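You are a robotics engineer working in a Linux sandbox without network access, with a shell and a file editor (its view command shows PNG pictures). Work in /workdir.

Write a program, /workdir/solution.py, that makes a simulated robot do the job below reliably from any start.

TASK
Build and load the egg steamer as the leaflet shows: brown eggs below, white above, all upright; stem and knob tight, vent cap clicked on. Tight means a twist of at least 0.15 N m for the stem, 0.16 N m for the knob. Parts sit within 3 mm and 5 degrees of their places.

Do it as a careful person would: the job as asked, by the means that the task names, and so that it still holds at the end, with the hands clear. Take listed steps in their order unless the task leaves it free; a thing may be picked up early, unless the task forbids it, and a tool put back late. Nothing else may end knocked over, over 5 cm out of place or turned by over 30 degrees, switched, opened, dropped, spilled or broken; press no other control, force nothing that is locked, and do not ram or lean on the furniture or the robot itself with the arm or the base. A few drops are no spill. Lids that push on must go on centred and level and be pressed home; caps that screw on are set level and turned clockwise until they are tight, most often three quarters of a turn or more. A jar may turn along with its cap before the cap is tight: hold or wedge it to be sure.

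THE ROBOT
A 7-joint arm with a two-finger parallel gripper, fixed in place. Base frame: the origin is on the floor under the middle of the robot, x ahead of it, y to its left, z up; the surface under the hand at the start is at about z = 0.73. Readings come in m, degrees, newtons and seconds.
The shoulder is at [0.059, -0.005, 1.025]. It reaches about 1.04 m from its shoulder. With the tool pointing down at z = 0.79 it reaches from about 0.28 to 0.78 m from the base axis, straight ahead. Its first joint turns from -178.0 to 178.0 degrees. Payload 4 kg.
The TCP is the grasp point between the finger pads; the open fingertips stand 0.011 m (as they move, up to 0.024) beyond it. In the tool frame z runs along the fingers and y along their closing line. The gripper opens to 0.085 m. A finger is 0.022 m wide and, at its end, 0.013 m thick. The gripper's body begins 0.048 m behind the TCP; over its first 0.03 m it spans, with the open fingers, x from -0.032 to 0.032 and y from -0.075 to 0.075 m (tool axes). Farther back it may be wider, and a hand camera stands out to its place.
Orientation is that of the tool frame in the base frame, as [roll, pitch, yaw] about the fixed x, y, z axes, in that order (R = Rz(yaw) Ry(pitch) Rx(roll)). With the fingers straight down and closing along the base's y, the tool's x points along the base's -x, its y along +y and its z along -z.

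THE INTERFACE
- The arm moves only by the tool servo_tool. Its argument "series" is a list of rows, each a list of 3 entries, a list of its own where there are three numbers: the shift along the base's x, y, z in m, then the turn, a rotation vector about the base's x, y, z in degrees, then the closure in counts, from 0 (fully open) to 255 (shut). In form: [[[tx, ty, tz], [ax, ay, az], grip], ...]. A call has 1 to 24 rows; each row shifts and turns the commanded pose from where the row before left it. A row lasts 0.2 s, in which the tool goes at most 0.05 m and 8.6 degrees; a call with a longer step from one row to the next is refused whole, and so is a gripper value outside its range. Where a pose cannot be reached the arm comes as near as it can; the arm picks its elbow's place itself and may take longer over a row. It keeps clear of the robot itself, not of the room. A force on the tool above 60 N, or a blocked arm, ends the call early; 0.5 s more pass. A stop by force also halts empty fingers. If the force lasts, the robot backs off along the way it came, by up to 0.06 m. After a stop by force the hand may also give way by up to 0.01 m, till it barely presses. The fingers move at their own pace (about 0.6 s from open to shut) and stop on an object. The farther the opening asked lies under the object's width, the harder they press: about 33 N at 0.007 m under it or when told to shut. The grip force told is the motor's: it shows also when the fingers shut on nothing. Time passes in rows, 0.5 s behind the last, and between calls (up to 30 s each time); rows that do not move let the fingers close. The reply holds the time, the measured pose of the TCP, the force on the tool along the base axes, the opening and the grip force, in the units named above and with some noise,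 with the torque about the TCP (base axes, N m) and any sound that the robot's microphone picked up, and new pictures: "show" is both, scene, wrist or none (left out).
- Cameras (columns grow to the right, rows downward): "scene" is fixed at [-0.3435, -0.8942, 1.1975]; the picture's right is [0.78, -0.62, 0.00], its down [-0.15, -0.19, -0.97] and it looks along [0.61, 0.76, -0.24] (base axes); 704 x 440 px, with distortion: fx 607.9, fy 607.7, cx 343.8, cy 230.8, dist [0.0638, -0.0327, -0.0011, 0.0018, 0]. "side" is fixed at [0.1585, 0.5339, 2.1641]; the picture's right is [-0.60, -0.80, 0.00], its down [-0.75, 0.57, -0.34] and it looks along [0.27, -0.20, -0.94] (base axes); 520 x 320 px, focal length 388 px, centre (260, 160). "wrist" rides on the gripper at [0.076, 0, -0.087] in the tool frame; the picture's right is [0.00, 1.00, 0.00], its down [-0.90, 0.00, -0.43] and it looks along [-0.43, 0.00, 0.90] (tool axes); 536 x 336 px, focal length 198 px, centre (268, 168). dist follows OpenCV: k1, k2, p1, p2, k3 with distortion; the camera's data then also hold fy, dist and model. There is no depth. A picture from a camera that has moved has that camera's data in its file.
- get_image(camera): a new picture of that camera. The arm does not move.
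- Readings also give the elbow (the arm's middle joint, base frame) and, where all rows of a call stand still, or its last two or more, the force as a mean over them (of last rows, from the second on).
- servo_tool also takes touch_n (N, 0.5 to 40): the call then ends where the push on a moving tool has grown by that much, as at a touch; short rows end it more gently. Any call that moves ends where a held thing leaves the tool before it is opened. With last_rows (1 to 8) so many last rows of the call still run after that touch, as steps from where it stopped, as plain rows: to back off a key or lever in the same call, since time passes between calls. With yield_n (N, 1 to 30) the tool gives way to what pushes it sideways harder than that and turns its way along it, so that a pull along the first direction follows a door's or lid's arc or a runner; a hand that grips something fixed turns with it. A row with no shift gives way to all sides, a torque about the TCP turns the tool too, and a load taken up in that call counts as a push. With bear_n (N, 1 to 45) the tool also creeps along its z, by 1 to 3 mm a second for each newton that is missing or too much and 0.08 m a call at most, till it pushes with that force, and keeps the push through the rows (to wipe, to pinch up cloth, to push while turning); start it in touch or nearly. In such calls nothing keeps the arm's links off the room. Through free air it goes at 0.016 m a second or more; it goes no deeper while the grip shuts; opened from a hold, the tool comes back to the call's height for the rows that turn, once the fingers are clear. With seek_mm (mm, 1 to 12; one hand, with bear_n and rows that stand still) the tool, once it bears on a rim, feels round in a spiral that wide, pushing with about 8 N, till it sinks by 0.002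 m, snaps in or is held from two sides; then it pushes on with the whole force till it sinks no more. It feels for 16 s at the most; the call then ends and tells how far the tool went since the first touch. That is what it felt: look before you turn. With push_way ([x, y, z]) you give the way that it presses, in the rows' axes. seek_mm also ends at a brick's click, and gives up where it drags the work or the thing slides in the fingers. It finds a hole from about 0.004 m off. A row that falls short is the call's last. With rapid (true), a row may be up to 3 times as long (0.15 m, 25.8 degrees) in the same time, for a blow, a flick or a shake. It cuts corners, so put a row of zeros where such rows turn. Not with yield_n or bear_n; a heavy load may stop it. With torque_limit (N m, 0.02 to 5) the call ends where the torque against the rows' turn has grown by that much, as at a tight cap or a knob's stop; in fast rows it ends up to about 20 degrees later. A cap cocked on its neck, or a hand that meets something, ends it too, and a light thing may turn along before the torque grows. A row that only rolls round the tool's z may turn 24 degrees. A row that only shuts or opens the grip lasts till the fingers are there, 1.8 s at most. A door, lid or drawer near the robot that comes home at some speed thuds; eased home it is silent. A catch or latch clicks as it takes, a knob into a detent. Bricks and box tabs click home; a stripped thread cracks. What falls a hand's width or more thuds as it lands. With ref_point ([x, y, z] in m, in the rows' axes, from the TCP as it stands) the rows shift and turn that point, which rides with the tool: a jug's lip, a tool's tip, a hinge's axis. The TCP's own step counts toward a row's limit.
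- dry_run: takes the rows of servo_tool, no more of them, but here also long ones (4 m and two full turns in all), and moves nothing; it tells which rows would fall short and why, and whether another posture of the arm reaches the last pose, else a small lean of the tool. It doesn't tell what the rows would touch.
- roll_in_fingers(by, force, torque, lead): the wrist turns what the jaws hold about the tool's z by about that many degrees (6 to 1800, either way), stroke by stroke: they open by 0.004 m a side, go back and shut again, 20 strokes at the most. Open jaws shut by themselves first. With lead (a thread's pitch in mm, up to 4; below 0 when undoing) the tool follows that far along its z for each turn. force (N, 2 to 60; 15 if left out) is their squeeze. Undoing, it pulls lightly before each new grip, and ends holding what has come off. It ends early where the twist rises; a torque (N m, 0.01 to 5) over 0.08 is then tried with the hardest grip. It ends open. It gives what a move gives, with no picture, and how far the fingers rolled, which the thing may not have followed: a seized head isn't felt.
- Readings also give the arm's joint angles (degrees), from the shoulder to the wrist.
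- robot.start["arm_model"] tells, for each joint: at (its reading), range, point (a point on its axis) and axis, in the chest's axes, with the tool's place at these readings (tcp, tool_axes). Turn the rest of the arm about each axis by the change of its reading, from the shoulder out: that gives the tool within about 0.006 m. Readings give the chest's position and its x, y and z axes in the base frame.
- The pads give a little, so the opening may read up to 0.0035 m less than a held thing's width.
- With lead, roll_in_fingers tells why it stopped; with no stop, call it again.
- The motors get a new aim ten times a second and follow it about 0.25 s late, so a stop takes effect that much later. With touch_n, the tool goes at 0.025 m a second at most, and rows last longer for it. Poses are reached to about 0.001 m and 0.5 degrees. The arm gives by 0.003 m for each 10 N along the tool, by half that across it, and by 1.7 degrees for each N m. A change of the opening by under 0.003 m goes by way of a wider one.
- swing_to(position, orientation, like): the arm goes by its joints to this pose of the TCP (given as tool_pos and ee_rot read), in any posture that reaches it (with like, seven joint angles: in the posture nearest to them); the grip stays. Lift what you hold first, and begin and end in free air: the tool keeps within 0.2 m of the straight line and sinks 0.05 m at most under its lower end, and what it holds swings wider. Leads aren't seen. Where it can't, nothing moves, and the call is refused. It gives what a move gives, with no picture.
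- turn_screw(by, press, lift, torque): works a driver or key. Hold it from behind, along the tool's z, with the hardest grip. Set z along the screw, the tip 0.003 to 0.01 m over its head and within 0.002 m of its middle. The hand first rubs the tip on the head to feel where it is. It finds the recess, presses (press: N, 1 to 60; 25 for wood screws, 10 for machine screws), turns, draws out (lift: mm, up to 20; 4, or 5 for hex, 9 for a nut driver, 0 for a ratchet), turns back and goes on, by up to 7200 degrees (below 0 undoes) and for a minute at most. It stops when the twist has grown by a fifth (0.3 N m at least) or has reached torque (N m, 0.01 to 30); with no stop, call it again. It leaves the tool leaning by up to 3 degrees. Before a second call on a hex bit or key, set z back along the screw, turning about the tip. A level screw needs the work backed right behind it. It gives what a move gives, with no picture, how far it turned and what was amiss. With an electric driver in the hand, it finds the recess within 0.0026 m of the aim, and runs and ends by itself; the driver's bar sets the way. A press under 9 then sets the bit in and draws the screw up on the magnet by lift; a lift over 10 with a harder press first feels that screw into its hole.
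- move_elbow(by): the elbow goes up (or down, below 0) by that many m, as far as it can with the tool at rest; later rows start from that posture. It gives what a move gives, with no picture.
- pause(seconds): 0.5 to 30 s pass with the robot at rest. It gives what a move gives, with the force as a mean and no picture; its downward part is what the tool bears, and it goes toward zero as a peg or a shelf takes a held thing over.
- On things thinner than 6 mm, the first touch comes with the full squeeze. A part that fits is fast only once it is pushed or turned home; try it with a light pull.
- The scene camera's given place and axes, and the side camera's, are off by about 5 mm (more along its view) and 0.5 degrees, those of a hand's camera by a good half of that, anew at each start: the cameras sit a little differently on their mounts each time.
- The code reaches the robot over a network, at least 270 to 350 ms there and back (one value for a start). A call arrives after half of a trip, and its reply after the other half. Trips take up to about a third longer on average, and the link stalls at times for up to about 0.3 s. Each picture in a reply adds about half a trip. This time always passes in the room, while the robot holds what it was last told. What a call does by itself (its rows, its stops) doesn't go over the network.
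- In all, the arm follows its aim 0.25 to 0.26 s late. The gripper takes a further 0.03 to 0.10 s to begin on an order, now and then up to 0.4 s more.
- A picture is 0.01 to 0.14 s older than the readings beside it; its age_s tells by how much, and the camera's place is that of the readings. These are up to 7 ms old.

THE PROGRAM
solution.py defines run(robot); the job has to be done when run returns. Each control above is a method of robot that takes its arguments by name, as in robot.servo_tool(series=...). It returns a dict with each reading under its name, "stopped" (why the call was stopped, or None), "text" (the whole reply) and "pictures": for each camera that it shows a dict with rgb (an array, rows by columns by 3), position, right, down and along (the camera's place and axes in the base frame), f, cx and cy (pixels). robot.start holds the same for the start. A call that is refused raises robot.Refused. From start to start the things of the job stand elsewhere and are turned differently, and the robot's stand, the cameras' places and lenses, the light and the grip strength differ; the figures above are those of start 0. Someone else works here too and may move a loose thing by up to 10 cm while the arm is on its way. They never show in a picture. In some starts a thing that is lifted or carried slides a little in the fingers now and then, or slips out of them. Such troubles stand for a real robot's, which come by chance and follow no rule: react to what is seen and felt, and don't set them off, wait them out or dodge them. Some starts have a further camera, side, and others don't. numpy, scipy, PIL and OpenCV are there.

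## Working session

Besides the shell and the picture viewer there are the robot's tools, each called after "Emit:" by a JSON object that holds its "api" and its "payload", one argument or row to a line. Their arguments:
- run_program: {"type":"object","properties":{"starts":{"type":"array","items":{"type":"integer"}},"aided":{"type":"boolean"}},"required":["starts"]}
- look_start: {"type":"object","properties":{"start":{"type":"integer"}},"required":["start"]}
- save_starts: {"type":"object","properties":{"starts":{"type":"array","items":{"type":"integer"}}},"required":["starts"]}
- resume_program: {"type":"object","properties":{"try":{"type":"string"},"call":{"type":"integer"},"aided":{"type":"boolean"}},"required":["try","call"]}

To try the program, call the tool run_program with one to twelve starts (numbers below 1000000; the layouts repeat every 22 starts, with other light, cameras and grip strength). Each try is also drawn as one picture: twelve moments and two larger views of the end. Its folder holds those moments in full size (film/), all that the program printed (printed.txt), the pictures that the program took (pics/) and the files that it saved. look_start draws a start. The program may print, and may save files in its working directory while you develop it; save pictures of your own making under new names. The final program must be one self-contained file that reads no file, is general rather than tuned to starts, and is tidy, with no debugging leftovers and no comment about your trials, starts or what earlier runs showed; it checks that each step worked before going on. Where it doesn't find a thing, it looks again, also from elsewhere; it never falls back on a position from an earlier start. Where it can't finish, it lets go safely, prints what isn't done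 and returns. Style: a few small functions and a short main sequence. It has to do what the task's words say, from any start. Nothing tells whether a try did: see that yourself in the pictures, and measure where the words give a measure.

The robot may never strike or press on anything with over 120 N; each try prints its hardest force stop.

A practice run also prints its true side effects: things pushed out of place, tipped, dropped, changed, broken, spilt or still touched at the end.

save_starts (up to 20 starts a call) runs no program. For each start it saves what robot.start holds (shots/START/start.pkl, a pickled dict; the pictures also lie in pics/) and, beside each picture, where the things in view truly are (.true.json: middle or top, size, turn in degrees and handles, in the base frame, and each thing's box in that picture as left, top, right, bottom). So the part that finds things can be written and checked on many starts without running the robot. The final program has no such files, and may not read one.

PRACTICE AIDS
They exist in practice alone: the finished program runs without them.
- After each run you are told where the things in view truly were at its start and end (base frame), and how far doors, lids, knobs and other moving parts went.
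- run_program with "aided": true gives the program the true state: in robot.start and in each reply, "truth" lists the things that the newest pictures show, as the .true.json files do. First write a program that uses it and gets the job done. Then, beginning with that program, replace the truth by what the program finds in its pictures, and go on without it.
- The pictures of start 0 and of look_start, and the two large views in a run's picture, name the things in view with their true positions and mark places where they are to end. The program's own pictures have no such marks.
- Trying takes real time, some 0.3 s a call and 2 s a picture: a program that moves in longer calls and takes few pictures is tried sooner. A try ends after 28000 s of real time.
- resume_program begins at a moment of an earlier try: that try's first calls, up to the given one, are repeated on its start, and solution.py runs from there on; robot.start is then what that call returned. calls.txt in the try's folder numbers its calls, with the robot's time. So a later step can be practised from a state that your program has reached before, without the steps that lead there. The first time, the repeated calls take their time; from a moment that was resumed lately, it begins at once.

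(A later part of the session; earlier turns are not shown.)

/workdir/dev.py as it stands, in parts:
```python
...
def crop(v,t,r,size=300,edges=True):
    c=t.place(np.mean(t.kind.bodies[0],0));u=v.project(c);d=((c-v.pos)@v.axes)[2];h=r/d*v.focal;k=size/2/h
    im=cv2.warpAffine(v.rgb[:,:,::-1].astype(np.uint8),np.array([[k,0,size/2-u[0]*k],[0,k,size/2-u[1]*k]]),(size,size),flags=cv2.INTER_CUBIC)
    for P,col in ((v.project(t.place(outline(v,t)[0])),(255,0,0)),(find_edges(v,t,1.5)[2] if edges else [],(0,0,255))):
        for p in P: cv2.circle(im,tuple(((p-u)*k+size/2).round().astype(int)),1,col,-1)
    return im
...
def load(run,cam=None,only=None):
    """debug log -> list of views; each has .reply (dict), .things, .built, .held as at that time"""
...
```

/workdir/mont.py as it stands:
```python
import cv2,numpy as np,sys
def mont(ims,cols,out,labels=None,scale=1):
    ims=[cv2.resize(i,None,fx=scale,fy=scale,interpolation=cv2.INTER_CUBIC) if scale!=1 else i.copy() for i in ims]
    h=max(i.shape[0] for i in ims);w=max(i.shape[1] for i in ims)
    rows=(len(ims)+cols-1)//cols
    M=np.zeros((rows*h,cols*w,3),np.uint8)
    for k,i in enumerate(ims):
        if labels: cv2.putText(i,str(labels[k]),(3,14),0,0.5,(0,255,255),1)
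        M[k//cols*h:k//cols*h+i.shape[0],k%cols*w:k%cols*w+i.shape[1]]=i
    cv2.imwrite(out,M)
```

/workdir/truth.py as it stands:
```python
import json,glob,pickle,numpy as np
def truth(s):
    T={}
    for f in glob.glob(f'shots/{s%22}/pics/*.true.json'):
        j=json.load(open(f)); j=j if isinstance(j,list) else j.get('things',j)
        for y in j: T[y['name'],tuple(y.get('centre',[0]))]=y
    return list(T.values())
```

```bash
cd /workdir && grep -H 'fit load_eggs' runs/022*/trace.txt | awk '$NF>=4' | cut -c1-190; for s in 46 47 48 49 50 51 58; do echo "== $s"; grep -B4 'held release.*egg' runs/022_start$s/trace.txt | sed 's/ q \[[^]]*\]//' | grep -E "touch_n': 2|held release" | cut -c1-150 | paste - - | awk '{print}' | sed -E "s/ +/ /g; s/st [0-9]+ \{'touch_n': 2\}//; s/\['stopped in//; s/held release//; s/Mz [^ ]+//" | cut -c1-230; done
```

```text
runs/022_start46/trace.txt: 716.8   fit load_eggs 4v 1t q 0.47 brown egg [0.5769 0.0437 0.7676] tilt 9.8@105 yaw -49.8 TRUE [0.576, 0.044, 0.768] yaw -136.0 tilt 9
runs/022_start49/trace.txt: 776.6   fit load_eggs 4v 1t q 0.67 brown egg [0.4667 0.0517 0.7661] tilt 6.1@107 yaw -17.8 TRUE [0.467, 0.052, 0.768] yaw -147.0 tilt 4
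runs/022_start50/trace.txt: 887.4   fit load_eggs 4v 1t q 0.68 brown egg [0.4397 0.0693 0.7669] tilt 4.6@29 yaw -28.5 TRUE [0.44, 0.07, 0.768] yaw 70.0 tilt 4
== 46
 495.0 #213  [0.579, 0.041, 0.7835] F [0.0, -0.2, -0.7]  w 0.043 10.3  row 6: TOUCH']	 496.9  brown egg [0.5777 0.0429 0.7689] tilt 0.3@10 yaw -45.3
 553.4 #246  [0.5759, 0.1207, 0.7806] F [0.7, -0.3, -0.6]  w 0.043 10.2  row 6: TOUCH']	 555.4  brown egg [0.576 0.1197 0.7681] tilt 0.1@-85 yaw -0.0
 613.9 #278  [0.4998, 0.1187, 0.7784] F [-0.2, -0.2, 0.1]  w 0.0428 10.0  row 7: TOUCH']	 616.2  brown egg [0.5006 0.1184 0.7663] tilt 0.1@-40 yaw -44.8
 689.1 #319  [0.4999, 0.0415, 0.7789] F [-0.4, 0.1, -0.3]  w 0.0427 8.9  row 7: TOUCH']	 691.3  brown egg [0.5005 0.042 0.7668] tilt 0.2@163 yaw -149.8
 770.3 #367  [0.5779, 0.04, 0.7812] F [0.9, 0.0, -0.5]  w 0.0428 10.0  row 8: TOUCH']	 772.8  brown egg [0.5767 0.0425 0.7671] tilt 0.3@-139 yaw -45.1
1251.2 #531  [0.5789, 0.1182, 0.8461] F [0.0, -0.7, 0.1]  w 0.0423 10.1  row 12: TOUCH']	1254.6  white egg [0.5791 0.1173 0.8326] tilt 0.1@-23 yaw 0.2
1307.7 #560  [0.5025, 0.1209, 0.8457] F [-0.9, 0.4, -0.6]  w 0.0425 9.9  row 10: TOUCH']	1310.5  white egg [0.5025 0.1208 0.8335] tilt 0.1@96 yaw -104.8
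1363.0 #591  [0.4995, 0.0454, 0.8465] F [-1.0, -0.3, 0.4]  w 0.0418 10.3  row 10: TOUCH']	1365.8  white egg [0.4992 0.0452 0.8341] tilt 0.3@-134 yaw 0.1
1434.2 #632  [0.5745, 0.0418, 0.8499] F [-0.6, 0.4, -1.3]  w 0.0423 10.2  row 6: TOUCH']	1436.3  white egg [0.5762 0.0404 0.8358] tilt 0.1@174 yaw -120.0
== 47
 466.5 #198  [0.5248, 0.1697, 0.7801] F [-0.4, 0.9, -0.4]  w 0.0429 22.1  row 10: TOUCH']	 469.5  brown egg [0.5241 0.1693 0.7659] tilt 0.3@69 yaw 0.1
 523.5 #228  [0.5259, 0.0925, 0.7792] F [-0.8, 0.0, -0.5]  w 0.042 17.5  row 8: TOUCH']	 526.0  brown egg [0.5247 0.0933 0.7659] tilt 0.4@67 yaw -75.3
 590.3 #265  [0.4481, 0.1679, 0.7807] F [0.8, 0.9, -0.3]  w 0.0423 17.9  row 4: TOUCH']	 592.0  brown egg [0.4487 0.1673 0.768 ] tilt 0.1@98 yaw 60.4
 660.9 #300  [0.4474, 0.0875, 0.7817] F [0.7, 1.4, -0.5]  w 0.0419 20.4  row 9: TOUCH']	 663.6  brown egg [0.4489 0.0913 0.7662] tilt 0.3@8 yaw -30.4
1153.2 #467  [0.5245, 0.0889, 0.8471] F [1.0, -0.8, -0.7]  w 0.0419 17.8  row 7: TOUCH']	1155.4  white egg [0.5248 0.089 0.8348] tilt 0.5@124 yaw 104.9
1207.3 #496  [0.5263, 0.1659, 0.8467] F [0.1, -0.3, -0.5]  w 0.0425 18.2  row 8: TOUCH']	1209.7  white egg [0.5258 0.1656 0.8329] tilt 0.2@71 yaw 0.4
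1273.2 #534  [0.4494, 0.1673, 0.8466] F [0.2, -0.4, 0.3]  w 0.0418 18.2  row 11: TOUCH']	1276.2  white egg [0.4501 0.1666 0.8332] tilt 0.3@165 yaw 75.1
1339.9 #571  [0.4499, 0.0918, 0.8467] F [-1.6, -0.7, 0.0]  w 0.0425 18.2  row 7: TOUCH']	1342.2  white egg [0.4482 0.0907 0.8343] tilt 0.3@113 yaw 0.1
1421.0 #618  [0.5264, 0.1667, 0.8477] F [-0.7, -0.9, -0.5]  w 0.0426 20.2  row 8: TOUCH']	1423.5  white egg [0.5259 0.1654 0.834 ] tilt 0.2@143 yaw 0.4
== 48
 460.3 #192  [0.477, 0.1322, 0.781] F [-1.7, 0.0, 0.6]  w 0.043 13.9  row 9: TOUCH']	 463.0  brown egg [0.4783 0.1304 0.766 ] tilt 0.2@0 yaw -0.2
 518.6 #222  [0.5586, 0.0582, 0.779] F [-0.8, -0.5, -0.5]  w 0.0428 14.3  row 8: TOUCH']	 521.0  brown egg [0.5584 0.0583 0.7661] tilt 0.1@-76 yaw -90.1
 586.1 #257  [0.5556, 0.1354, 0.7822] F [0.7, 0.1, 0.8]  w 0.0429 12.9  row 8: TOUCH']	 588.6  brown egg [0.5547 0.1343 0.7666] tilt 0.2@73 yaw 75.2
 652.0 #291  [0.482, 0.0539, 0.7799] F [-0.3, 0.3, -0.1]  w 0.0428 14.5  row 7: TOUCH']	 654.3  brown egg [0.4826 0.0545 0.767 ] tilt 0.3@-140 yaw 179.8
1201.8 #486  [0.479, 0.1365, 0.8476] F [0.7, -0.1, 0.4]  w 0.0425 12.5  row 8: TOUCH']	1204.5  white egg [0.4805 0.1315 0.8333] tilt 0.1@-81 yaw 120.2
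1258.8 #518  [0.4832, 0.0559, 0.8463] F [1.4, 0.3, 0.6]  w 0.0424 10.7  row 10: TOUCH']	1261.7  white egg [0.4828 0.0556 0.8341] tilt 0.1@-4 yaw 0.2
1316.7 #549  [0.5592, 0.0573, 0.847] F [0.4, 0.0, -0.3]  w 0.0427 10.9  row 10: TOUCH']	1319.5  white egg [0.5591 0.0572 0.8333] tilt 0.3@-2 yaw -90.2
1435.3 #611  [0.5557, 0.148, 0.8482] F [0.2, 0.0, 0.8]  w 0.0424 13.6  row 9: TOUCH']	1437.8  white egg [0.5576 0.1318 0.8346] tilt 56.1@-83 yaw -30.3
1503.3 #650  [0.5582, 0.1452, 0.8474] F [0.6, 0.2, -0.1]  w 0.0429 14.1  row 10: TOUCH']	1506.1  white egg [0.5572 0.1329 0.8342] tilt 5.5@-92 yaw -60.1
1560.8 #684  [0.5577, 0.1348, 0.8463] F [0.5, -0.2, 0.0]  w 0.0427 11.9  row 10: TOUCH']	1563.7  white egg [0.5566 0.1334 0.8323] tilt 0.1@28 yaw -75.1
== 49
 470.5 #192  [0.4701, 0.0499, 0.7809] F [0.7, -0.2, -0.5]  w 0.0419 15.8  row 5: TOUCH']	 472.3  brown egg [0.4675 0.0516 0.7676] tilt 0.3@-41 yaw -30.2
 533.6 #230  [0.4675, 0.1284, 0.7791] F [0.0, 0.2, -0.7]  w 0.0422 15.6  row 8: TOUCH']	 536.2  brown egg [0.4662 0.1277 0.7662] tilt 0.2@-11 yaw -14.9
 600.6 #268  [0.3895, 0.1291, 0.78] F [-0.2, -0.2, 0.1]  w 0.0426 16.0  row 11: TOUCH']	 603.7  brown egg [0.3907 0.1275 0.7652] tilt 0.3@65 yaw -14.8
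 667.9 #300  [0.3915, 0.0509, 0.778] F [-0.2, -0.4, 0.4]  w 0.0425 15.5  row 8: TOUCH']	 670.3  brown egg [0.3913 0.0503 0.7661] tilt 0.2@-5 yaw -150.1
 748.6 #344  [0.4703, 0.0495, 0.7834] F [-0.5, -0.4, 0.7]  w 0.043 20.1  row 5: TOUCH']	 750.5  brown egg [0.4679 0.0521 0.7686] tilt 0.2@-147 yaw -14.6
 830.5 #390  [0.4697, 0.0495, 0.7822] F [0.1, 0.0, 0.2]  w 0.0429 15.8  row 8: TOUCH']	 833.0  brown egg [0.4674 0.0516 0.7663] tilt 0.2@-126 yaw 0.0
1302.3 #553  [0.4678, 0.1282, 0.8453] F [0.4, 0.1, 0.4]  w 0.0426 16.2  row 9: TOUCH']	1304.9  white egg [0.4673 0.1283 0.8323] tilt 0.3@21 yaw 0.0
1360.2 #586  [0.4665, 0.0524, 0.8461] F [-0.6, -0.4, 0.0]  w 0.0421 15.6  row 10: TOUCH']	1363.0  white egg [0.466 0.0519 0.8331] tilt 0.3@-151 yaw 45.2
1426.1 #622  [0.3919, 0.1291, 0.846] F [0.2, 0.8, 0.6]  w 0.0419 16.3  row 9: TOUCH']	1428.8  white egg [0.3911 0.1294 0.8333] tilt 0.3@-46 yaw -74.9
1491.2 #658  [0.3906, 0.0527, 0.8501] F [-0.6, 0.0, -0.4]  w 0.0428 16.1  row 5: TOUCH']	1493.0  white egg [0.3907 0.0539 0.836 ] tilt 0.3@93 yaw -44.8
== 50
 513.7 #224  [0.5067, 0.1581, 0.78] F [-0.4, 0.3, -1.0]  w 0.0426 14.3  row 10: TOUCH']	 516.6  brown egg [0.5065 0.1541 0.7655] tilt 0.2@85 yaw 75.2
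 578.3 #257  [0.5157, 0.0787, 0.7812] F [-1.4, -0.5, -0.1]  w 0.0423 14.9  row 4: TOUCH']	 580.0  brown egg [0.5156 0.0783 0.7688] tilt 0.1@171 yaw -14.7
 644.3 #289  [0.4287, 0.1469, 0.7804] F [-1.1, -0.3, -0.9]  w 0.043 15.5  row 8: TOUCH']	 646.8  brown egg [0.4302 0.1449 0.7666] tilt 0.1@-155 yaw -135.2
 711.2 #322  [0.439, 0.064, 0.7804] F [-0.2, -0.6, 0.5]  w 0.0424 14.8  row 9: TOUCH']	 713.8  brown egg [0.4398 0.0691 0.7664] tilt 0.2@48 yaw -30.0
 792.1 #368  [0.4396, 0.0685, 0.7812] F [-0.4, 0.4, 0.7]  w 0.0429 15.9  row 3: TOUCH']	 793.6  brown egg [0.4397 0.0686 0.7685] tilt 0.2@-172 yaw -30.1
 854.1 #402  [0.516, 0.0789, 0.7802] F [0.2, -0.2, -0.7]  w 0.0421 15.4  row 5: TOUCH']	 856.0  brown egg [0.5157 0.0781 0.7672] tilt 0.1@169 yaw 150.2
 949.9 #450  [0.4404, 0.0678, 0.7821] F [-0.6, 0.9, -0.1]  w 0.0429 15.9  row 3: TOUCH']	 951.5  brown egg [0.4406 0.0678 0.7695] tilt 0.3@-111 yaw 149.9
1416.6 #614  [0.5147, 0.0763, 0.8454] F [0.8, 0.3, -0.1]  w 0.0423 13.2  row 8: TOUCH']	1419.0  white egg [0.5151 0.0773 0.8332] tilt 0.4@155 yaw 45.2
1479.6 #648  [0.5085, 0.1538, 0.8447] F [0.2, -0.2, -0.2]  w 0.0424 15.3  row 10: TOUCH']	1482.3  white egg [0.5085 0.1528 0.8324] tilt 0.3@83 yaw 60.1
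1544.6 #683  [0.4324, 0.147, 0.8449] F [0.7, -0.4, 0.0]  w 0.0427 15.9  row 10: TOUCH']	1547.5  white egg [0.4327 0.1465 0.8335] tilt 0.4@-48 yaw -60.0
1608.2 #716  [0.4368, 0.0665, 0.8482] F [0.4, -0.8, 0.6]  w 0.0428 15.7  row 8: TOUCH']	1610.7  white egg [0.4392 0.0707 0.8334] tilt 0.2@-108 yaw 0.4
== 51
 517.2 #220  [0.4987, 0.1448, 0.7787] F [0.1, 1.3, 0.4]  w 0.043 11.9  row 7: TOUCH']	 519.6  brown egg [0.4985 0.1452 0.7658] tilt 0.1@156 yaw -119.8
 583.9 #255  [0.4963, 0.0675, 0.7782] F [0.5, 0.7, 0.6]  w 0.0423 10.4  row 7: TOUCH']	 586.2  brown egg [0.4961 0.0685 0.7656] tilt 0.2@16 yaw -119.7
 649.5 #290  [0.4217, 0.148, 0.7774] F [-0.4, 0.1, 0.0]  w 0.0429 11.8  row 8: TOUCH']	 652.0  brown egg [0.4223 0.1475 0.7649] tilt 0.4@58 yaw 59.7
 737.8 #339  [0.4203, 0.0727, 0.779] F [0.7, 1.6, -0.3]  w 0.0427 11.6  row 9: TOUCH']	 740.4  brown egg [0.4197 0.0713 0.7654] tilt 0.4@31 yaw 15.0
1225.2 #501  [0.4967, 0.1541, 0.8475] F [-0.1, -0.9, -0.1]  w 0.0418 12.0  row 6: TOUCH']	1227.4  white egg [0.498 0.1414 0.834 ] tilt 54.9@-88 yaw -134.4
1297.4 #537  [0.4952, 0.0572, 0.8476] F [0.1, 0.4, 0.0]  w 0.043 14.2  row 7: TOUCH']	1299.6  white egg [0.4946 0.069 0.8343] tilt 5.9@89 yaw 60.4
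1352.8 #570  [0.4941, 0.0679, 0.8445] F [0.7, 0.3, 0.4]  w 0.0432 11.3  row 10: TOUCH']	1355.6  white egg [0.4945 0.0686 0.8324] tilt 0.1@113 yaw 59.9
1409.8 #602  [0.4977, 0.1452, 0.8448] F [0.0, 0.3, -0.2]  w 0.0424 11.1  row 8: TOUCH']	1412.3  white egg [0.497 0.1449 0.8327] tilt 0.0@83 yaw 14.7
1479.7 #640  [0.4194, 0.1491, 0.8469] F [-0.9, -0.6, -0.7]  w 0.0427 11.9  row 10: TOUCH']	1482.5  white egg [0.4215 0.1474 0.8328] tilt 0.2@170 yaw -165.0
1547.3 #678  [0.4179, 0.0682, 0.8474] F [-0.3, 0.0, -0.4]  w 0.0429 12.1  row 11: TOUCH']	1550.3  white egg [0.4181 0.0718 0.8322] tilt 0.2@74 yaw 29.9
== 58
 455.6 #189  [0.2892, -0.3655, 0.7788] F [-0.1, 1.4, -0.1]  w 0.0426 10.8  row 8: TOUCH']	 457.9  brown egg [ 0.2891 -0.3638 0.7658] tilt 0.3@13 yaw -75.0
 520.0 #221  [0.3482, -0.3139, 0.7811] F [0.0, 0.6, -0.3]  w 0.0429 10.8  row 4: TOUCH']	 521.6  brown egg [ 0.345 -0.3138 0.7678] tilt 0.1@138 yaw 90.0
 585.3 #254  [0.2396, -0.3068, 0.7804] F [0.5, 0.4, 0.2]  w 0.0424 9.4  row 8: TOUCH']	 587.7  brown egg [ 0.2381 -0.3068 0.7659] tilt 0.3@-120 yaw 165.0
 654.1 #290  [0.2952, -0.256, 0.7778] F [1.0, 0.6, -0.9]  w 0.0425 8.4  row 7: TOUCH']	 656.4  brown egg [ 0.2947 -0.2567 0.7654] tilt 0.2@-140 yaw -165.3
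 740.9 #334  [0.2865, -0.3678, 0.7802] F [-0.6, 0.0, -0.3]  w 0.0417 10.0  row 8: TOUCH']	 743.2  brown egg [ 0.2875 -0.3636 0.7653] tilt 0.3@-90 yaw -74.9
 885.9 #419  [0.3471, -0.3138, 0.7796] F [0.6, -0.5, 0.4]  w 0.043 10.6  row 9: TOUCH']	 888.7  brown egg [ 0.3445 -0.3136 0.7659] tilt 0.1@-48 yaw 74.8
1408.3 #609  [0.2907, -0.364, 0.8471] F [0.1, 0.8, 0.2]  w 0.042 9.8  row 9: TOUCH']	1410.9  white egg [ 0.2891 -0.3647 0.8323] tilt 0.2@-107 yaw -135.1
1464.8 #638  [0.347, -0.3138, 0.8453] F [-0.6, -0.1, -1.2]  w 0.0422 8.8  row 11: TOUCH']	1467.9  white egg [ 0.3462 -0.3144 0.8315] tilt 0.2@28 yaw -0.5
1531.6 #674  [0.2973, -0.2568, 0.8445] F [0.3, 0.1, 1.3]  w 0.0429 10.6  row 10: TOUCH']	1534.6  white egg [ 0.2963 -0.2577 0.832 ] tilt 0.3@-51 yaw 0.1
1635.5 #736  [0.2398, -0.3076, 0.848] F [0.8, -1.9, -1.1]  w 0.0423 9.2  row 9: TOUCH']	1638.1  white egg [ 0.2381 -0.3073 0.8338] tilt 0.4@-150 yaw -90.1
```

```bash
cd /workdir && show(){ sed 's/ q \[[^]]*\]//' runs/022_start$1/trace.txt | awk -v a=$2 -v b=$3 '$1>=a && $1<=b' | cut -c1-175; echo; }; show 46 480 498; show 49 736 751; show 50 937 952; show 50 564 581
```

```text
 480.7   place heading -59 tilt 11 1.0 seat [0.5778 0.0427 0.7673]
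 480.7      #205 st 18  [0.5925, 0.0227, 0.9563] F [-0.6, 0.5, -0.4] Mz 0.01 w 0.043 10.0 
 485.6      #206 st 4  [0.5782, 0.0423, 0.8408] F [-0.7, 0.1, -0.4] Mz 0.02 w 0.043 10.2 
 487.2    pic 49 seat_egg
 487.2   held check_hold brown egg [0.5768 0.0441 0.8263] tilt 0.2@-166 yaw -45.3
 487.2   fit check_hold 1v 1t q 0.81 brown egg [0.5767 0.0445 0.8263] tilt 1.4@-52 yaw -45.3 TRUE [0.577, 0.045, 0.828] yaw -139.0 tilt 1
 487.2   fit confirm 1v 3t q 0.57 rack [0.5389 0.0805 0.7505] tilt 0.0@0 yaw 90.7 TRUE [0.538, 0.081, 0.761] yaw 1.0 tilt 0
 487.2   fit confirm 3v 3t q 0.65 rack [0.5391 0.0804 0.7506] tilt 0.0@0 yaw 90.7 TRUE [0.538, 0.081, 0.761] yaw 1.0 tilt 0
 487.2      #208 st 2  [0.5809, 0.0399, 0.802] F [0.5, 0.5, -1.5] Mz 0.01 w 0.043 10.3 
 489.5      #209 st 8 {'touch_n': 3} [0.5782, 0.0402, 0.7861] F [-0.6, -0.5, -1.1] Mz -0.01 w 0.043 10.4 
 491.9      #210 st 1  [0.5794, 0.0413, 0.7849] F [-0.6, -0.2, -1.1] Mz -0.01 w 0.043 9.8 
 492.9      #211 st 1  [0.5784, 0.0415, 0.7861] F [-0.5, -0.2, -0.3] Mz -0.04 w 0.043 10.3 
 494.0      #212 st 1  [0.5795, 0.0409, 0.7846] F [-0.1, -0.1, 0.2] Mz -0.01 w 0.043 10.0 
 495.0      #213 st 16 {'touch_n': 2} [0.579, 0.041, 0.7835] F [0.0, -0.2, -0.7] Mz -0.01 w 0.043 10.3 ['stopped in row 6: TOUCH']
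 496.9   held release brown egg [0.5777 0.0429 0.7689] tilt 0.3@10 yaw -45.3
 496.9      #214 st 1  [0.5801, 0.0407, 0.7833] F [-0.2, 0.2, 0.4] Mz -0.02 w 0.0588 0.0 ['mean force: [-0.14, 0.13, -0.2]']

 737.2   place heading -48 tilt 10 1.0 seat [0.4681 0.0525 0.7666]
 737.2      #338 st 7  [0.4809, 0.0336, 0.9547] F [0.4, 0.0, -0.3] Mz -0.01 w 0.043 19.7 
 739.6      #339 st 4  [0.4701, 0.0519, 0.8388] F [1.2, -0.5, -0.3] Mz 0.03 w 0.043 20.1 
 741.2    pic 72 seat_egg
 741.2   held check_hold brown egg [0.4687 0.0538 0.8252] tilt 0.2@-104 yaw -14.9
 741.2   fit check_hold 1v 1t q 0.73 brown egg [0.4677 0.0546 0.824 ] tilt 0.4@-96 yaw -14.9 TRUE [0.468, 0.054, 0.826] yaw -151.0 tilt 1
 741.2   fit confirm 1v 6t q 0.56 rack [0.4288 0.0898 0.7498] tilt 0.0@0 yaw 91.5 TRUE [0.429, 0.089, 0.761] yaw 0.0 tilt 0
 741.2   fit confirm 3v 6t q 0.57 rack [0.4289 0.0897 0.7499] tilt 0.0@0 yaw 91.5 TRUE [0.429, 0.089, 0.761] yaw 0.0 tilt 0
 741.2      #341 st 2  [0.4726, 0.0501, 0.8028] F [0.1, -0.3, -1.1] Mz 0.03 w 0.043 19.9 
 744.7      #342 st 9 {'touch_n': 3} [0.4692, 0.0487, 0.7859] F [-0.4, -0.8, -0.9] Mz 0.02 w 0.043 19.2 
 747.4      #343 st 1  [0.4707, 0.0497, 0.7846] F [-1.0, 0.2, 0.0] Mz -0.01 w 0.043 19.7 
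 748.6      #344 st 16 {'touch_n': 2} [0.4703, 0.0495, 0.7834] F [-0.5, -0.4, 0.7] Mz -0.03 w 0.043 20.1 ['stopped in row 5: TOUCH']
 750.5   held release brown egg [0.4679 0.0521 0.7686] tilt 0.2@-147 yaw -14.6
 750.5      #345 st 1  [0.4711, 0.0491, 0.7834] F [-0.2, 0.4, -0.8] Mz -0.02 w 0.0583 0.2 ['mean force: [-0.09, 0.07, -0.33]']

 937.6      #443 st 14  [0.443, 0.0675, 0.9557] F [-0.2, -0.5, -0.4] Mz 0.0 w 0.0429 15.3 
 941.3      #444 st 4  [0.4418, 0.0682, 0.8394] F [-0.1, -0.3, 0.5] Mz 0.04 w 0.0429 15.5 
 943.0    pic 98 seat_egg
 943.0   held check_hold brown egg [0.4418 0.0686 0.8274] tilt 0.2@-113 yaw 149.8
 943.0   fit check_hold 1v 1t q 0.87 brown egg [0.4421 0.068  0.8268] tilt 0.6@133 yaw 149.8 TRUE [0.441, 0.068, 0.828] yaw -112.0 tilt 3
 943.0   fit confirm 1v 6t q 0.67 rack [0.4732 0.1114 0.75  ] tilt 0.0@0 yaw 8.9 TRUE [0.473, 0.112, 0.761] yaw -83.0 tilt 0
 943.0   fit confirm 3v 6t q 0.60 rack [0.4731 0.1115 0.7499] tilt 0.0@0 yaw 9.0 TRUE [0.473, 0.112, 0.761] yaw -83.0 tilt 0
 943.0      #446 st 2  [0.4405, 0.0678, 0.7985] F [0.0, 0.1, -0.5] Mz 0.01 w 0.0429 15.4 
 945.4      #447 st 8 {'touch_n': 3} [0.4411, 0.0673, 0.7846] F [-0.4, -0.8, -0.6] Mz 0.0 w 0.0429 15.9 
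 947.8      #448 st 1  [0.4415, 0.0685, 0.7828] F [-2.2, 0.3, -0.2] Mz 0.02 w 0.0429 16.2 
 948.8      #449 st 1  [0.4407, 0.0681, 0.7822] F [0.0, 1.4, 0.3] Mz 0.01 w 0.0429 15.3 
 949.9      #450 st 16 {'touch_n': 2} [0.4404, 0.0678, 0.7821] F [-0.6, 0.9, -0.1] Mz 0.02 w 0.0429 15.9 ['stopped in row 3: TOUCH']
 951.5   held release brown egg [0.4406 0.0678 0.7695] tilt 0.3@-111 yaw 149.9
 951.5      #451 st 1  [0.4404, 0.0678, 0.7821] F [-0.1, 0.3, 0.7] Mz 0.0 w 0.0585 0.1 ['mean force: [0.04, 0.25, -0.18]']

 567.7      #251 swing_to 0  [0.514, 0.0814, 0.9557] F [0.1, 0.3, -0.4] Mz 0.0 w 0.0423 14.8 
 570.8      #252 st 4  [0.5152, 0.0775, 0.8371] F [-0.7, 1.1, -1.3] Mz -0.03 w 0.0423 15.2 
 572.4    pic 60 seat_egg
 572.4   held check_hold brown egg [0.5156 0.077  0.8246] tilt 0.4@153 yaw -14.8
 572.4   fit check_hold 1v 1t q 0.83 brown egg [0.5152 0.0771 0.8247] tilt 0.7@154 yaw -14.8 TRUE [0.515, 0.077, 0.826] yaw -106.0 tilt 1
 572.4   fit confirm 1v 4t q 0.69 rack [0.4728 0.1117 0.7499] tilt 0.0@0 yaw 6.8 TRUE [0.473, 0.112, 0.761] yaw -83.0 tilt 0
 572.4   fit confirm 3v 4t q 0.69 rack [0.4731 0.1117 0.75  ] tilt 0.0@0 yaw 6.8 TRUE [0.473, 0.112, 0.761] yaw -83.0 tilt 0
 572.4      #254 st 2  [0.5156, 0.0792, 0.8007] F [0.7, 0.6, -0.8] Mz 0.0 w 0.0423 14.9 
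 574.6      #255 st 9 {'touch_n': 3} [0.5152, 0.0788, 0.7851] F [-0.3, 0.2, -0.7] Mz 0.0 w 0.0423 15.6 
 577.3      #256 st 1  [0.5156, 0.0789, 0.7815] F [0.1, 0.0, -0.7] Mz -0.03 w 0.0423 15.0 
 578.3      #257 st 16 {'touch_n': 2} [0.5157, 0.0787, 0.7812] F [-1.4, -0.5, -0.1] Mz 0.01 w 0.0423 14.9 ['stopped in row 4: TOUCH']
 580.0   held release brown egg [0.5156 0.0783 0.7688] tilt 0.1@171 yaw -14.7
 580.0      #258 st 1  [0.5163, 0.0787, 0.7814] F [0.2, -0.4, 0.8] Mz 0.01 w 0.0594 0.0 ['mean force: [-0.21, 0.05, -0.24]']
```

```bash
cd /workdir && for p in "48 722 790" "51 448 480" "58 1339 1375" "50 163 205" "46 137 165"; do set -- $p; echo "== $1"; sed 's/ q \[[^]]*\]//' runs/022_start$1/trace.txt | awk -v a=$2 -v b=$3 '$1>=a && $1<=b' | grep -v '#' | grep -v 'pic ' | cut -c1-175; done; echo; awk '/=== step 11/{p=1} p' runs/021_start22/trace.txt | sed 's/ q \[[^]]*\]//' | cut -c1-200 | grep -A14 'w 0.03[12]' | head -30
```

```text
== 48
 725.7 !! the rack has left the fingers; trying again
 725.7 > recover
 728.3 > locate rack
 737.8   fit update 2v 7t q 0.64 rack [0.5184 0.094  0.7499] tilt 0.0@0 yaw 92.8 TRUE [0.519, 0.094, 0.761] yaw 3.0 tilt 0
 737.8 > hunt
 761.6 > locate rack
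 778.0   fit update 2v 1t q 0.96 rack [0.7222 0.4482 0.7302] tilt 0.0@0 yaw 62.9 TRUE [0.723, 0.448, 0.741] yaw 63.0 tilt 0
 778.0   grasp heading -4 tilt 20
 778.0 > reach rack
 786.3   fit confirm 1v 1t q 0.94 rack [0.7224 0.4478 0.7302] tilt 0.0@0 yaw 62.9 TRUE [0.723, 0.448, 0.741] yaw 63.0 tilt 0
 786.3   fit confirm 3v 1t q 0.93 rack [0.7223 0.448  0.7303] tilt 0.0@0 yaw 62.9 TRUE [0.723, 0.448, 0.741] yaw 63.0 tilt 0
== 51
 452.4 !! the arm was stopped (stopped in row 2: the held thing left the tool; the commanded pose is now the measured one); trying again
 452.4 > recover
 455.2 > seat_egg brown egg
 455.2 > locate rack
 463.2   fit update 2v 3t q 0.63 rack [0.4592 0.108  0.7493] tilt 0.0@0 yaw -92.0 TRUE [0.459, 0.108, 0.761] yaw 178.0 tilt 0
 463.2 > locate brown egg
 476.2   fit update 2v 1t q 0.88 brown egg [0.3614 0.4942 0.7554] tilt 1.2@-73 yaw 3.6 TRUE [0.361, 0.494, 0.758] yaw -172.0 tilt 0
 476.2   grasp heading 109 tilt 0
 476.2 > reach brown egg
== 58
1342.3 !! the white egg has left the fingers; trying again
1342.3 > recover
1345.0 > seat_egg white egg
1345.0 > locate rack
1354.6   fit update 2v 9t q 0.47 rack [ 0.2922 -0.311   0.8165] tilt 0.0@0 yaw -138.7 TRUE [0.293, -0.311, 0.828] yaw -49.0 tilt 0
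1354.6 > locate white egg
1365.5   fit update 2v 1t q 0.93 white egg [ 0.5099 -0.0885  0.7639] tilt 3.3@-167 yaw -2.4 TRUE [0.511, -0.088, 0.765] yaw -132.0 tilt 1
1365.5   grasp heading 24 tilt 0
1365.5 > reach white egg
1374.6   fit confirm 1v 1t q 0.89 white egg [ 0.5105 -0.0888  0.7639] tilt 3.3@-167 yaw -2.4 TRUE [0.511, -0.088, 0.765] yaw -132.0 tilt 1
1374.6   fit confirm 3v 1t q 0.86 white egg [ 0.51   -0.0888  0.7634] tilt 1.8@-171 yaw -1.5 TRUE [0.511, -0.088, 0.765] yaw -132.0 tilt 1
== 50
 163.0   fit confirm 1v 1t q 0.93 rack [0.6859 0.2205 0.7302] tilt 0.0@0 yaw -0.8 TRUE [0.686, 0.221, 0.741] yaw -91.0 tilt 0
 163.0   fit confirm 3v 1t q 0.91 rack [0.686  0.2206 0.7303] tilt 0.0@0 yaw -0.8 TRUE [0.686, 0.221, 0.741] yaw -91.0 tilt 0
 170.6 !! the fingers did not get the rack; trying again
 170.6 > recover
 173.1 > locate pan
 182.2   fit update 2v 1t q 0.57 pan [0.4736 0.112  0.7297] tilt 0.0@0 yaw 96.2 TRUE [0.474, 0.112, 0.757] yaw -84.0 tilt 0
 182.2 > locate rack
 191.7   fit update 2v 1t q 0.04 rack [0.6849 0.22   0.7303] tilt 0.0@0 yaw -0.2 TRUE [0.658, 0.158, 0.741] yaw -91.0 tilt 0
 191.7   search rack ['rack [0.6585 0.158  0.7303] tilt 0.0@0 yaw -0.8']
 191.7   grasp heading -15 tilt 0
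 191.7 > reach rack
 201.6   fit confirm 1v 1t q 0.95 rack [0.6586 0.1577 0.7303] tilt 0.0@0 yaw -0.8 TRUE [0.658, 0.158, 0.741] yaw -91.0 tilt 0
 201.6   fit confirm 3v 1t q 0.92 rack [0.6586 0.1578 0.7303] tilt 0.0@0 yaw -0.8 TRUE [0.658, 0.158, 0.741] yaw -91.0 tilt 0
== 46
 137.9   fit confirm 1v 1t q 0.01 rack [0.7143 0.2139 0.7308] tilt 0.0@0 yaw 0.0 TRUE [0.749, 0.173, 0.741] yaw -90.0 tilt 0
 137.9 !! the rack is not where it was; trying again
 137.9 > recover
 141.0 > locate pan
 149.4   fit update 2v 1t q 0.61 pan [0.5385 0.0796 0.7306] tilt 0.0@0 yaw 90.1 TRUE [0.538, 0.08, 0.757] yaw -90.0 tilt 0
 149.4 > locate rack
 159.6   fit update 2v 1t q 0.03 rack [0.7176 0.208  0.7309] tilt 0.0@0 yaw -0.0 TRUE [0.749, 0.173, 0.741] yaw -90.0 tilt 0
 159.6   search rack ['rack [0.7497 0.1729 0.7311] tilt 0.0@0 yaw -0.0']
 159.6   grasp heading -14 tilt 10
 159.6 > reach rack

1468.0      #546 st 1  [0.6884, -0.1953, 0.8905] F [0.7, 0.9, -0.7] Mz -0.01 w 0.0316 40.5 ['mean force: [-0.02, -0.13, 0.2]']
1469.5      #547 st 2  [0.6877, -0.1946, 0.9506] F [-0.1, -0.1, -3.4] Mz 0.03 w 0.0316 40.6 
1470.8 > locate rack
1470.8      #548 st 24  [0.524, 0.2982, 1.0978] F [-2.4, 3.7, 0.3] Mz 0.02 w 0.0218 0.1 ['heard: thud', 'stopped in row 24: the held thing left the tool']
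1476.4 !! the arm was stopped (stopped in row 24: the held thing left the tool; the commanded pose is now the measured one); trying again
1476.4 > recover
1476.4      #549 st 1  [0.5258, 0.2946, 1.0978] F [-0.3, 0.9, 0.5] Mz 0.0 w 0.0315 0.0 ['mean force: [-0.07, -0.01, -0.11]']
1477.8 > hunt
1477.8      #550 st 10  [0.525, 0.1877, 1.081] F [-0.6, -0.6, 0.4] Mz 0.0 w 0.0315 0.1 
1480.7      #551 st 1  [0.5231, 0.1869, 1.0804] F [0.2, 0.2, 0.0] Mz 0.0 w 0.0315 0.0 
1481.8    pic 109 hunt
1481.8      #553 st 5  [0.5518, 0.087, 1.0808] F [-1.0, -0.5, -0.6] Mz 0.02 w 0.0315 0.0 
1484.4      #554 st 1  [0.5525, 0.0874, 1.0801] F [0.3, 0.7, -0.8] Mz 0.02 w 0.0315 0.1 
1485.5    pic 110 hunt
1485.5      #556 st 5  [0.5597, -0.0171, 1.0818] F [-0.9, 0.2, 0.4] Mz 0.0 w 0.0315 0.2 
1488.1      #557 st 1  [0.56, -0.0164, 1.0808] F [0.1, -0.1, -0.2] Mz -0.02 w 0.0315 0.2 
1489.2    pic 111 hunt
1489.2      #559 st 5  [0.5457, -0.1189, 1.0805] F [0.2, -0.5, -0.5] Mz -0.03 w 0.0315 0.0 
1491.9      #560 st 1  [0.5457, -0.1183, 1.0805] F [0.2, -0.6, 0.9] Mz 0.01 w 0.0315 0.0 
1492.9    pic 112 hunt
1492.9      #562 st 5  [0.5109, -0.2172, 1.0804] F [-0.3, -0.1, 0.5] Mz 0.02 w 0.0315 0.0 
1495.4      #563 swing_to 0  [0.5108, -0.2165, 1.0809] F [1.1, -0.1, -0.6] Mz 0.0 w 0.0315 0.1 
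1498.6      #564 st 1  [0.5107, -0.2166, 1.0808] F [0.0, 0.2, -0.5] Mz 0.0 w 0.0315 0.1 
1499.7    pic 113 hunt
1499.7      #566 st 6  [0.4382, -0.1822, 0.9905] F [-0.3, -0.3, 0.9] Mz -0.02 w 0.0315 0.0 
1503.2      #567 st 1  [0.4386, -0.1824, 0.9906] F [0.1, 0.4, -0.5] Mz -0.02 w 0.0315 0.0 
1504.3    pic 114 hunt
1504.3      #569 st 5  [0.4673, -0.0982, 0.9905] F [0.4, 0.4, 0.9] Mz -0.03 w 0.0315 0.0 
1506.8      #570 st 1  [0.4683, -0.1006, 0.9904] F [0.8, 0.3, -0.5] Mz 0.01 w 0.0315 0.1 
1508.0    pic 115 hunt
```

```bash
cd /workdir && cat > t21.py <<'E'
from dev import *
ims=[];lab=[]
for s,ts in (('022_start46',[1354.6]),('022_start47',[1328.0,1573.2,1497.0]),('022_start48',[1250.2,1427.5,1552.0]),('022_start49',[1481.2])):
    L=pickle.load(open(glob.glob(f'runs/{s}*/log.pkl')[0],'rb'));T=[r['t'] for r in L];del L
    I=[int(np.argmin(abs(np.array(T)-t))) for t in ts];V=load(s,only=I)
    for i in I:
        v=V[i];ims.append(crop(v,v.held,.05,420));lab.append(f'{s[-2:]} {i}')
mont(ims,4,'v/a.png',lab)
E
python3 t21.py
```

```text
(no output)
```

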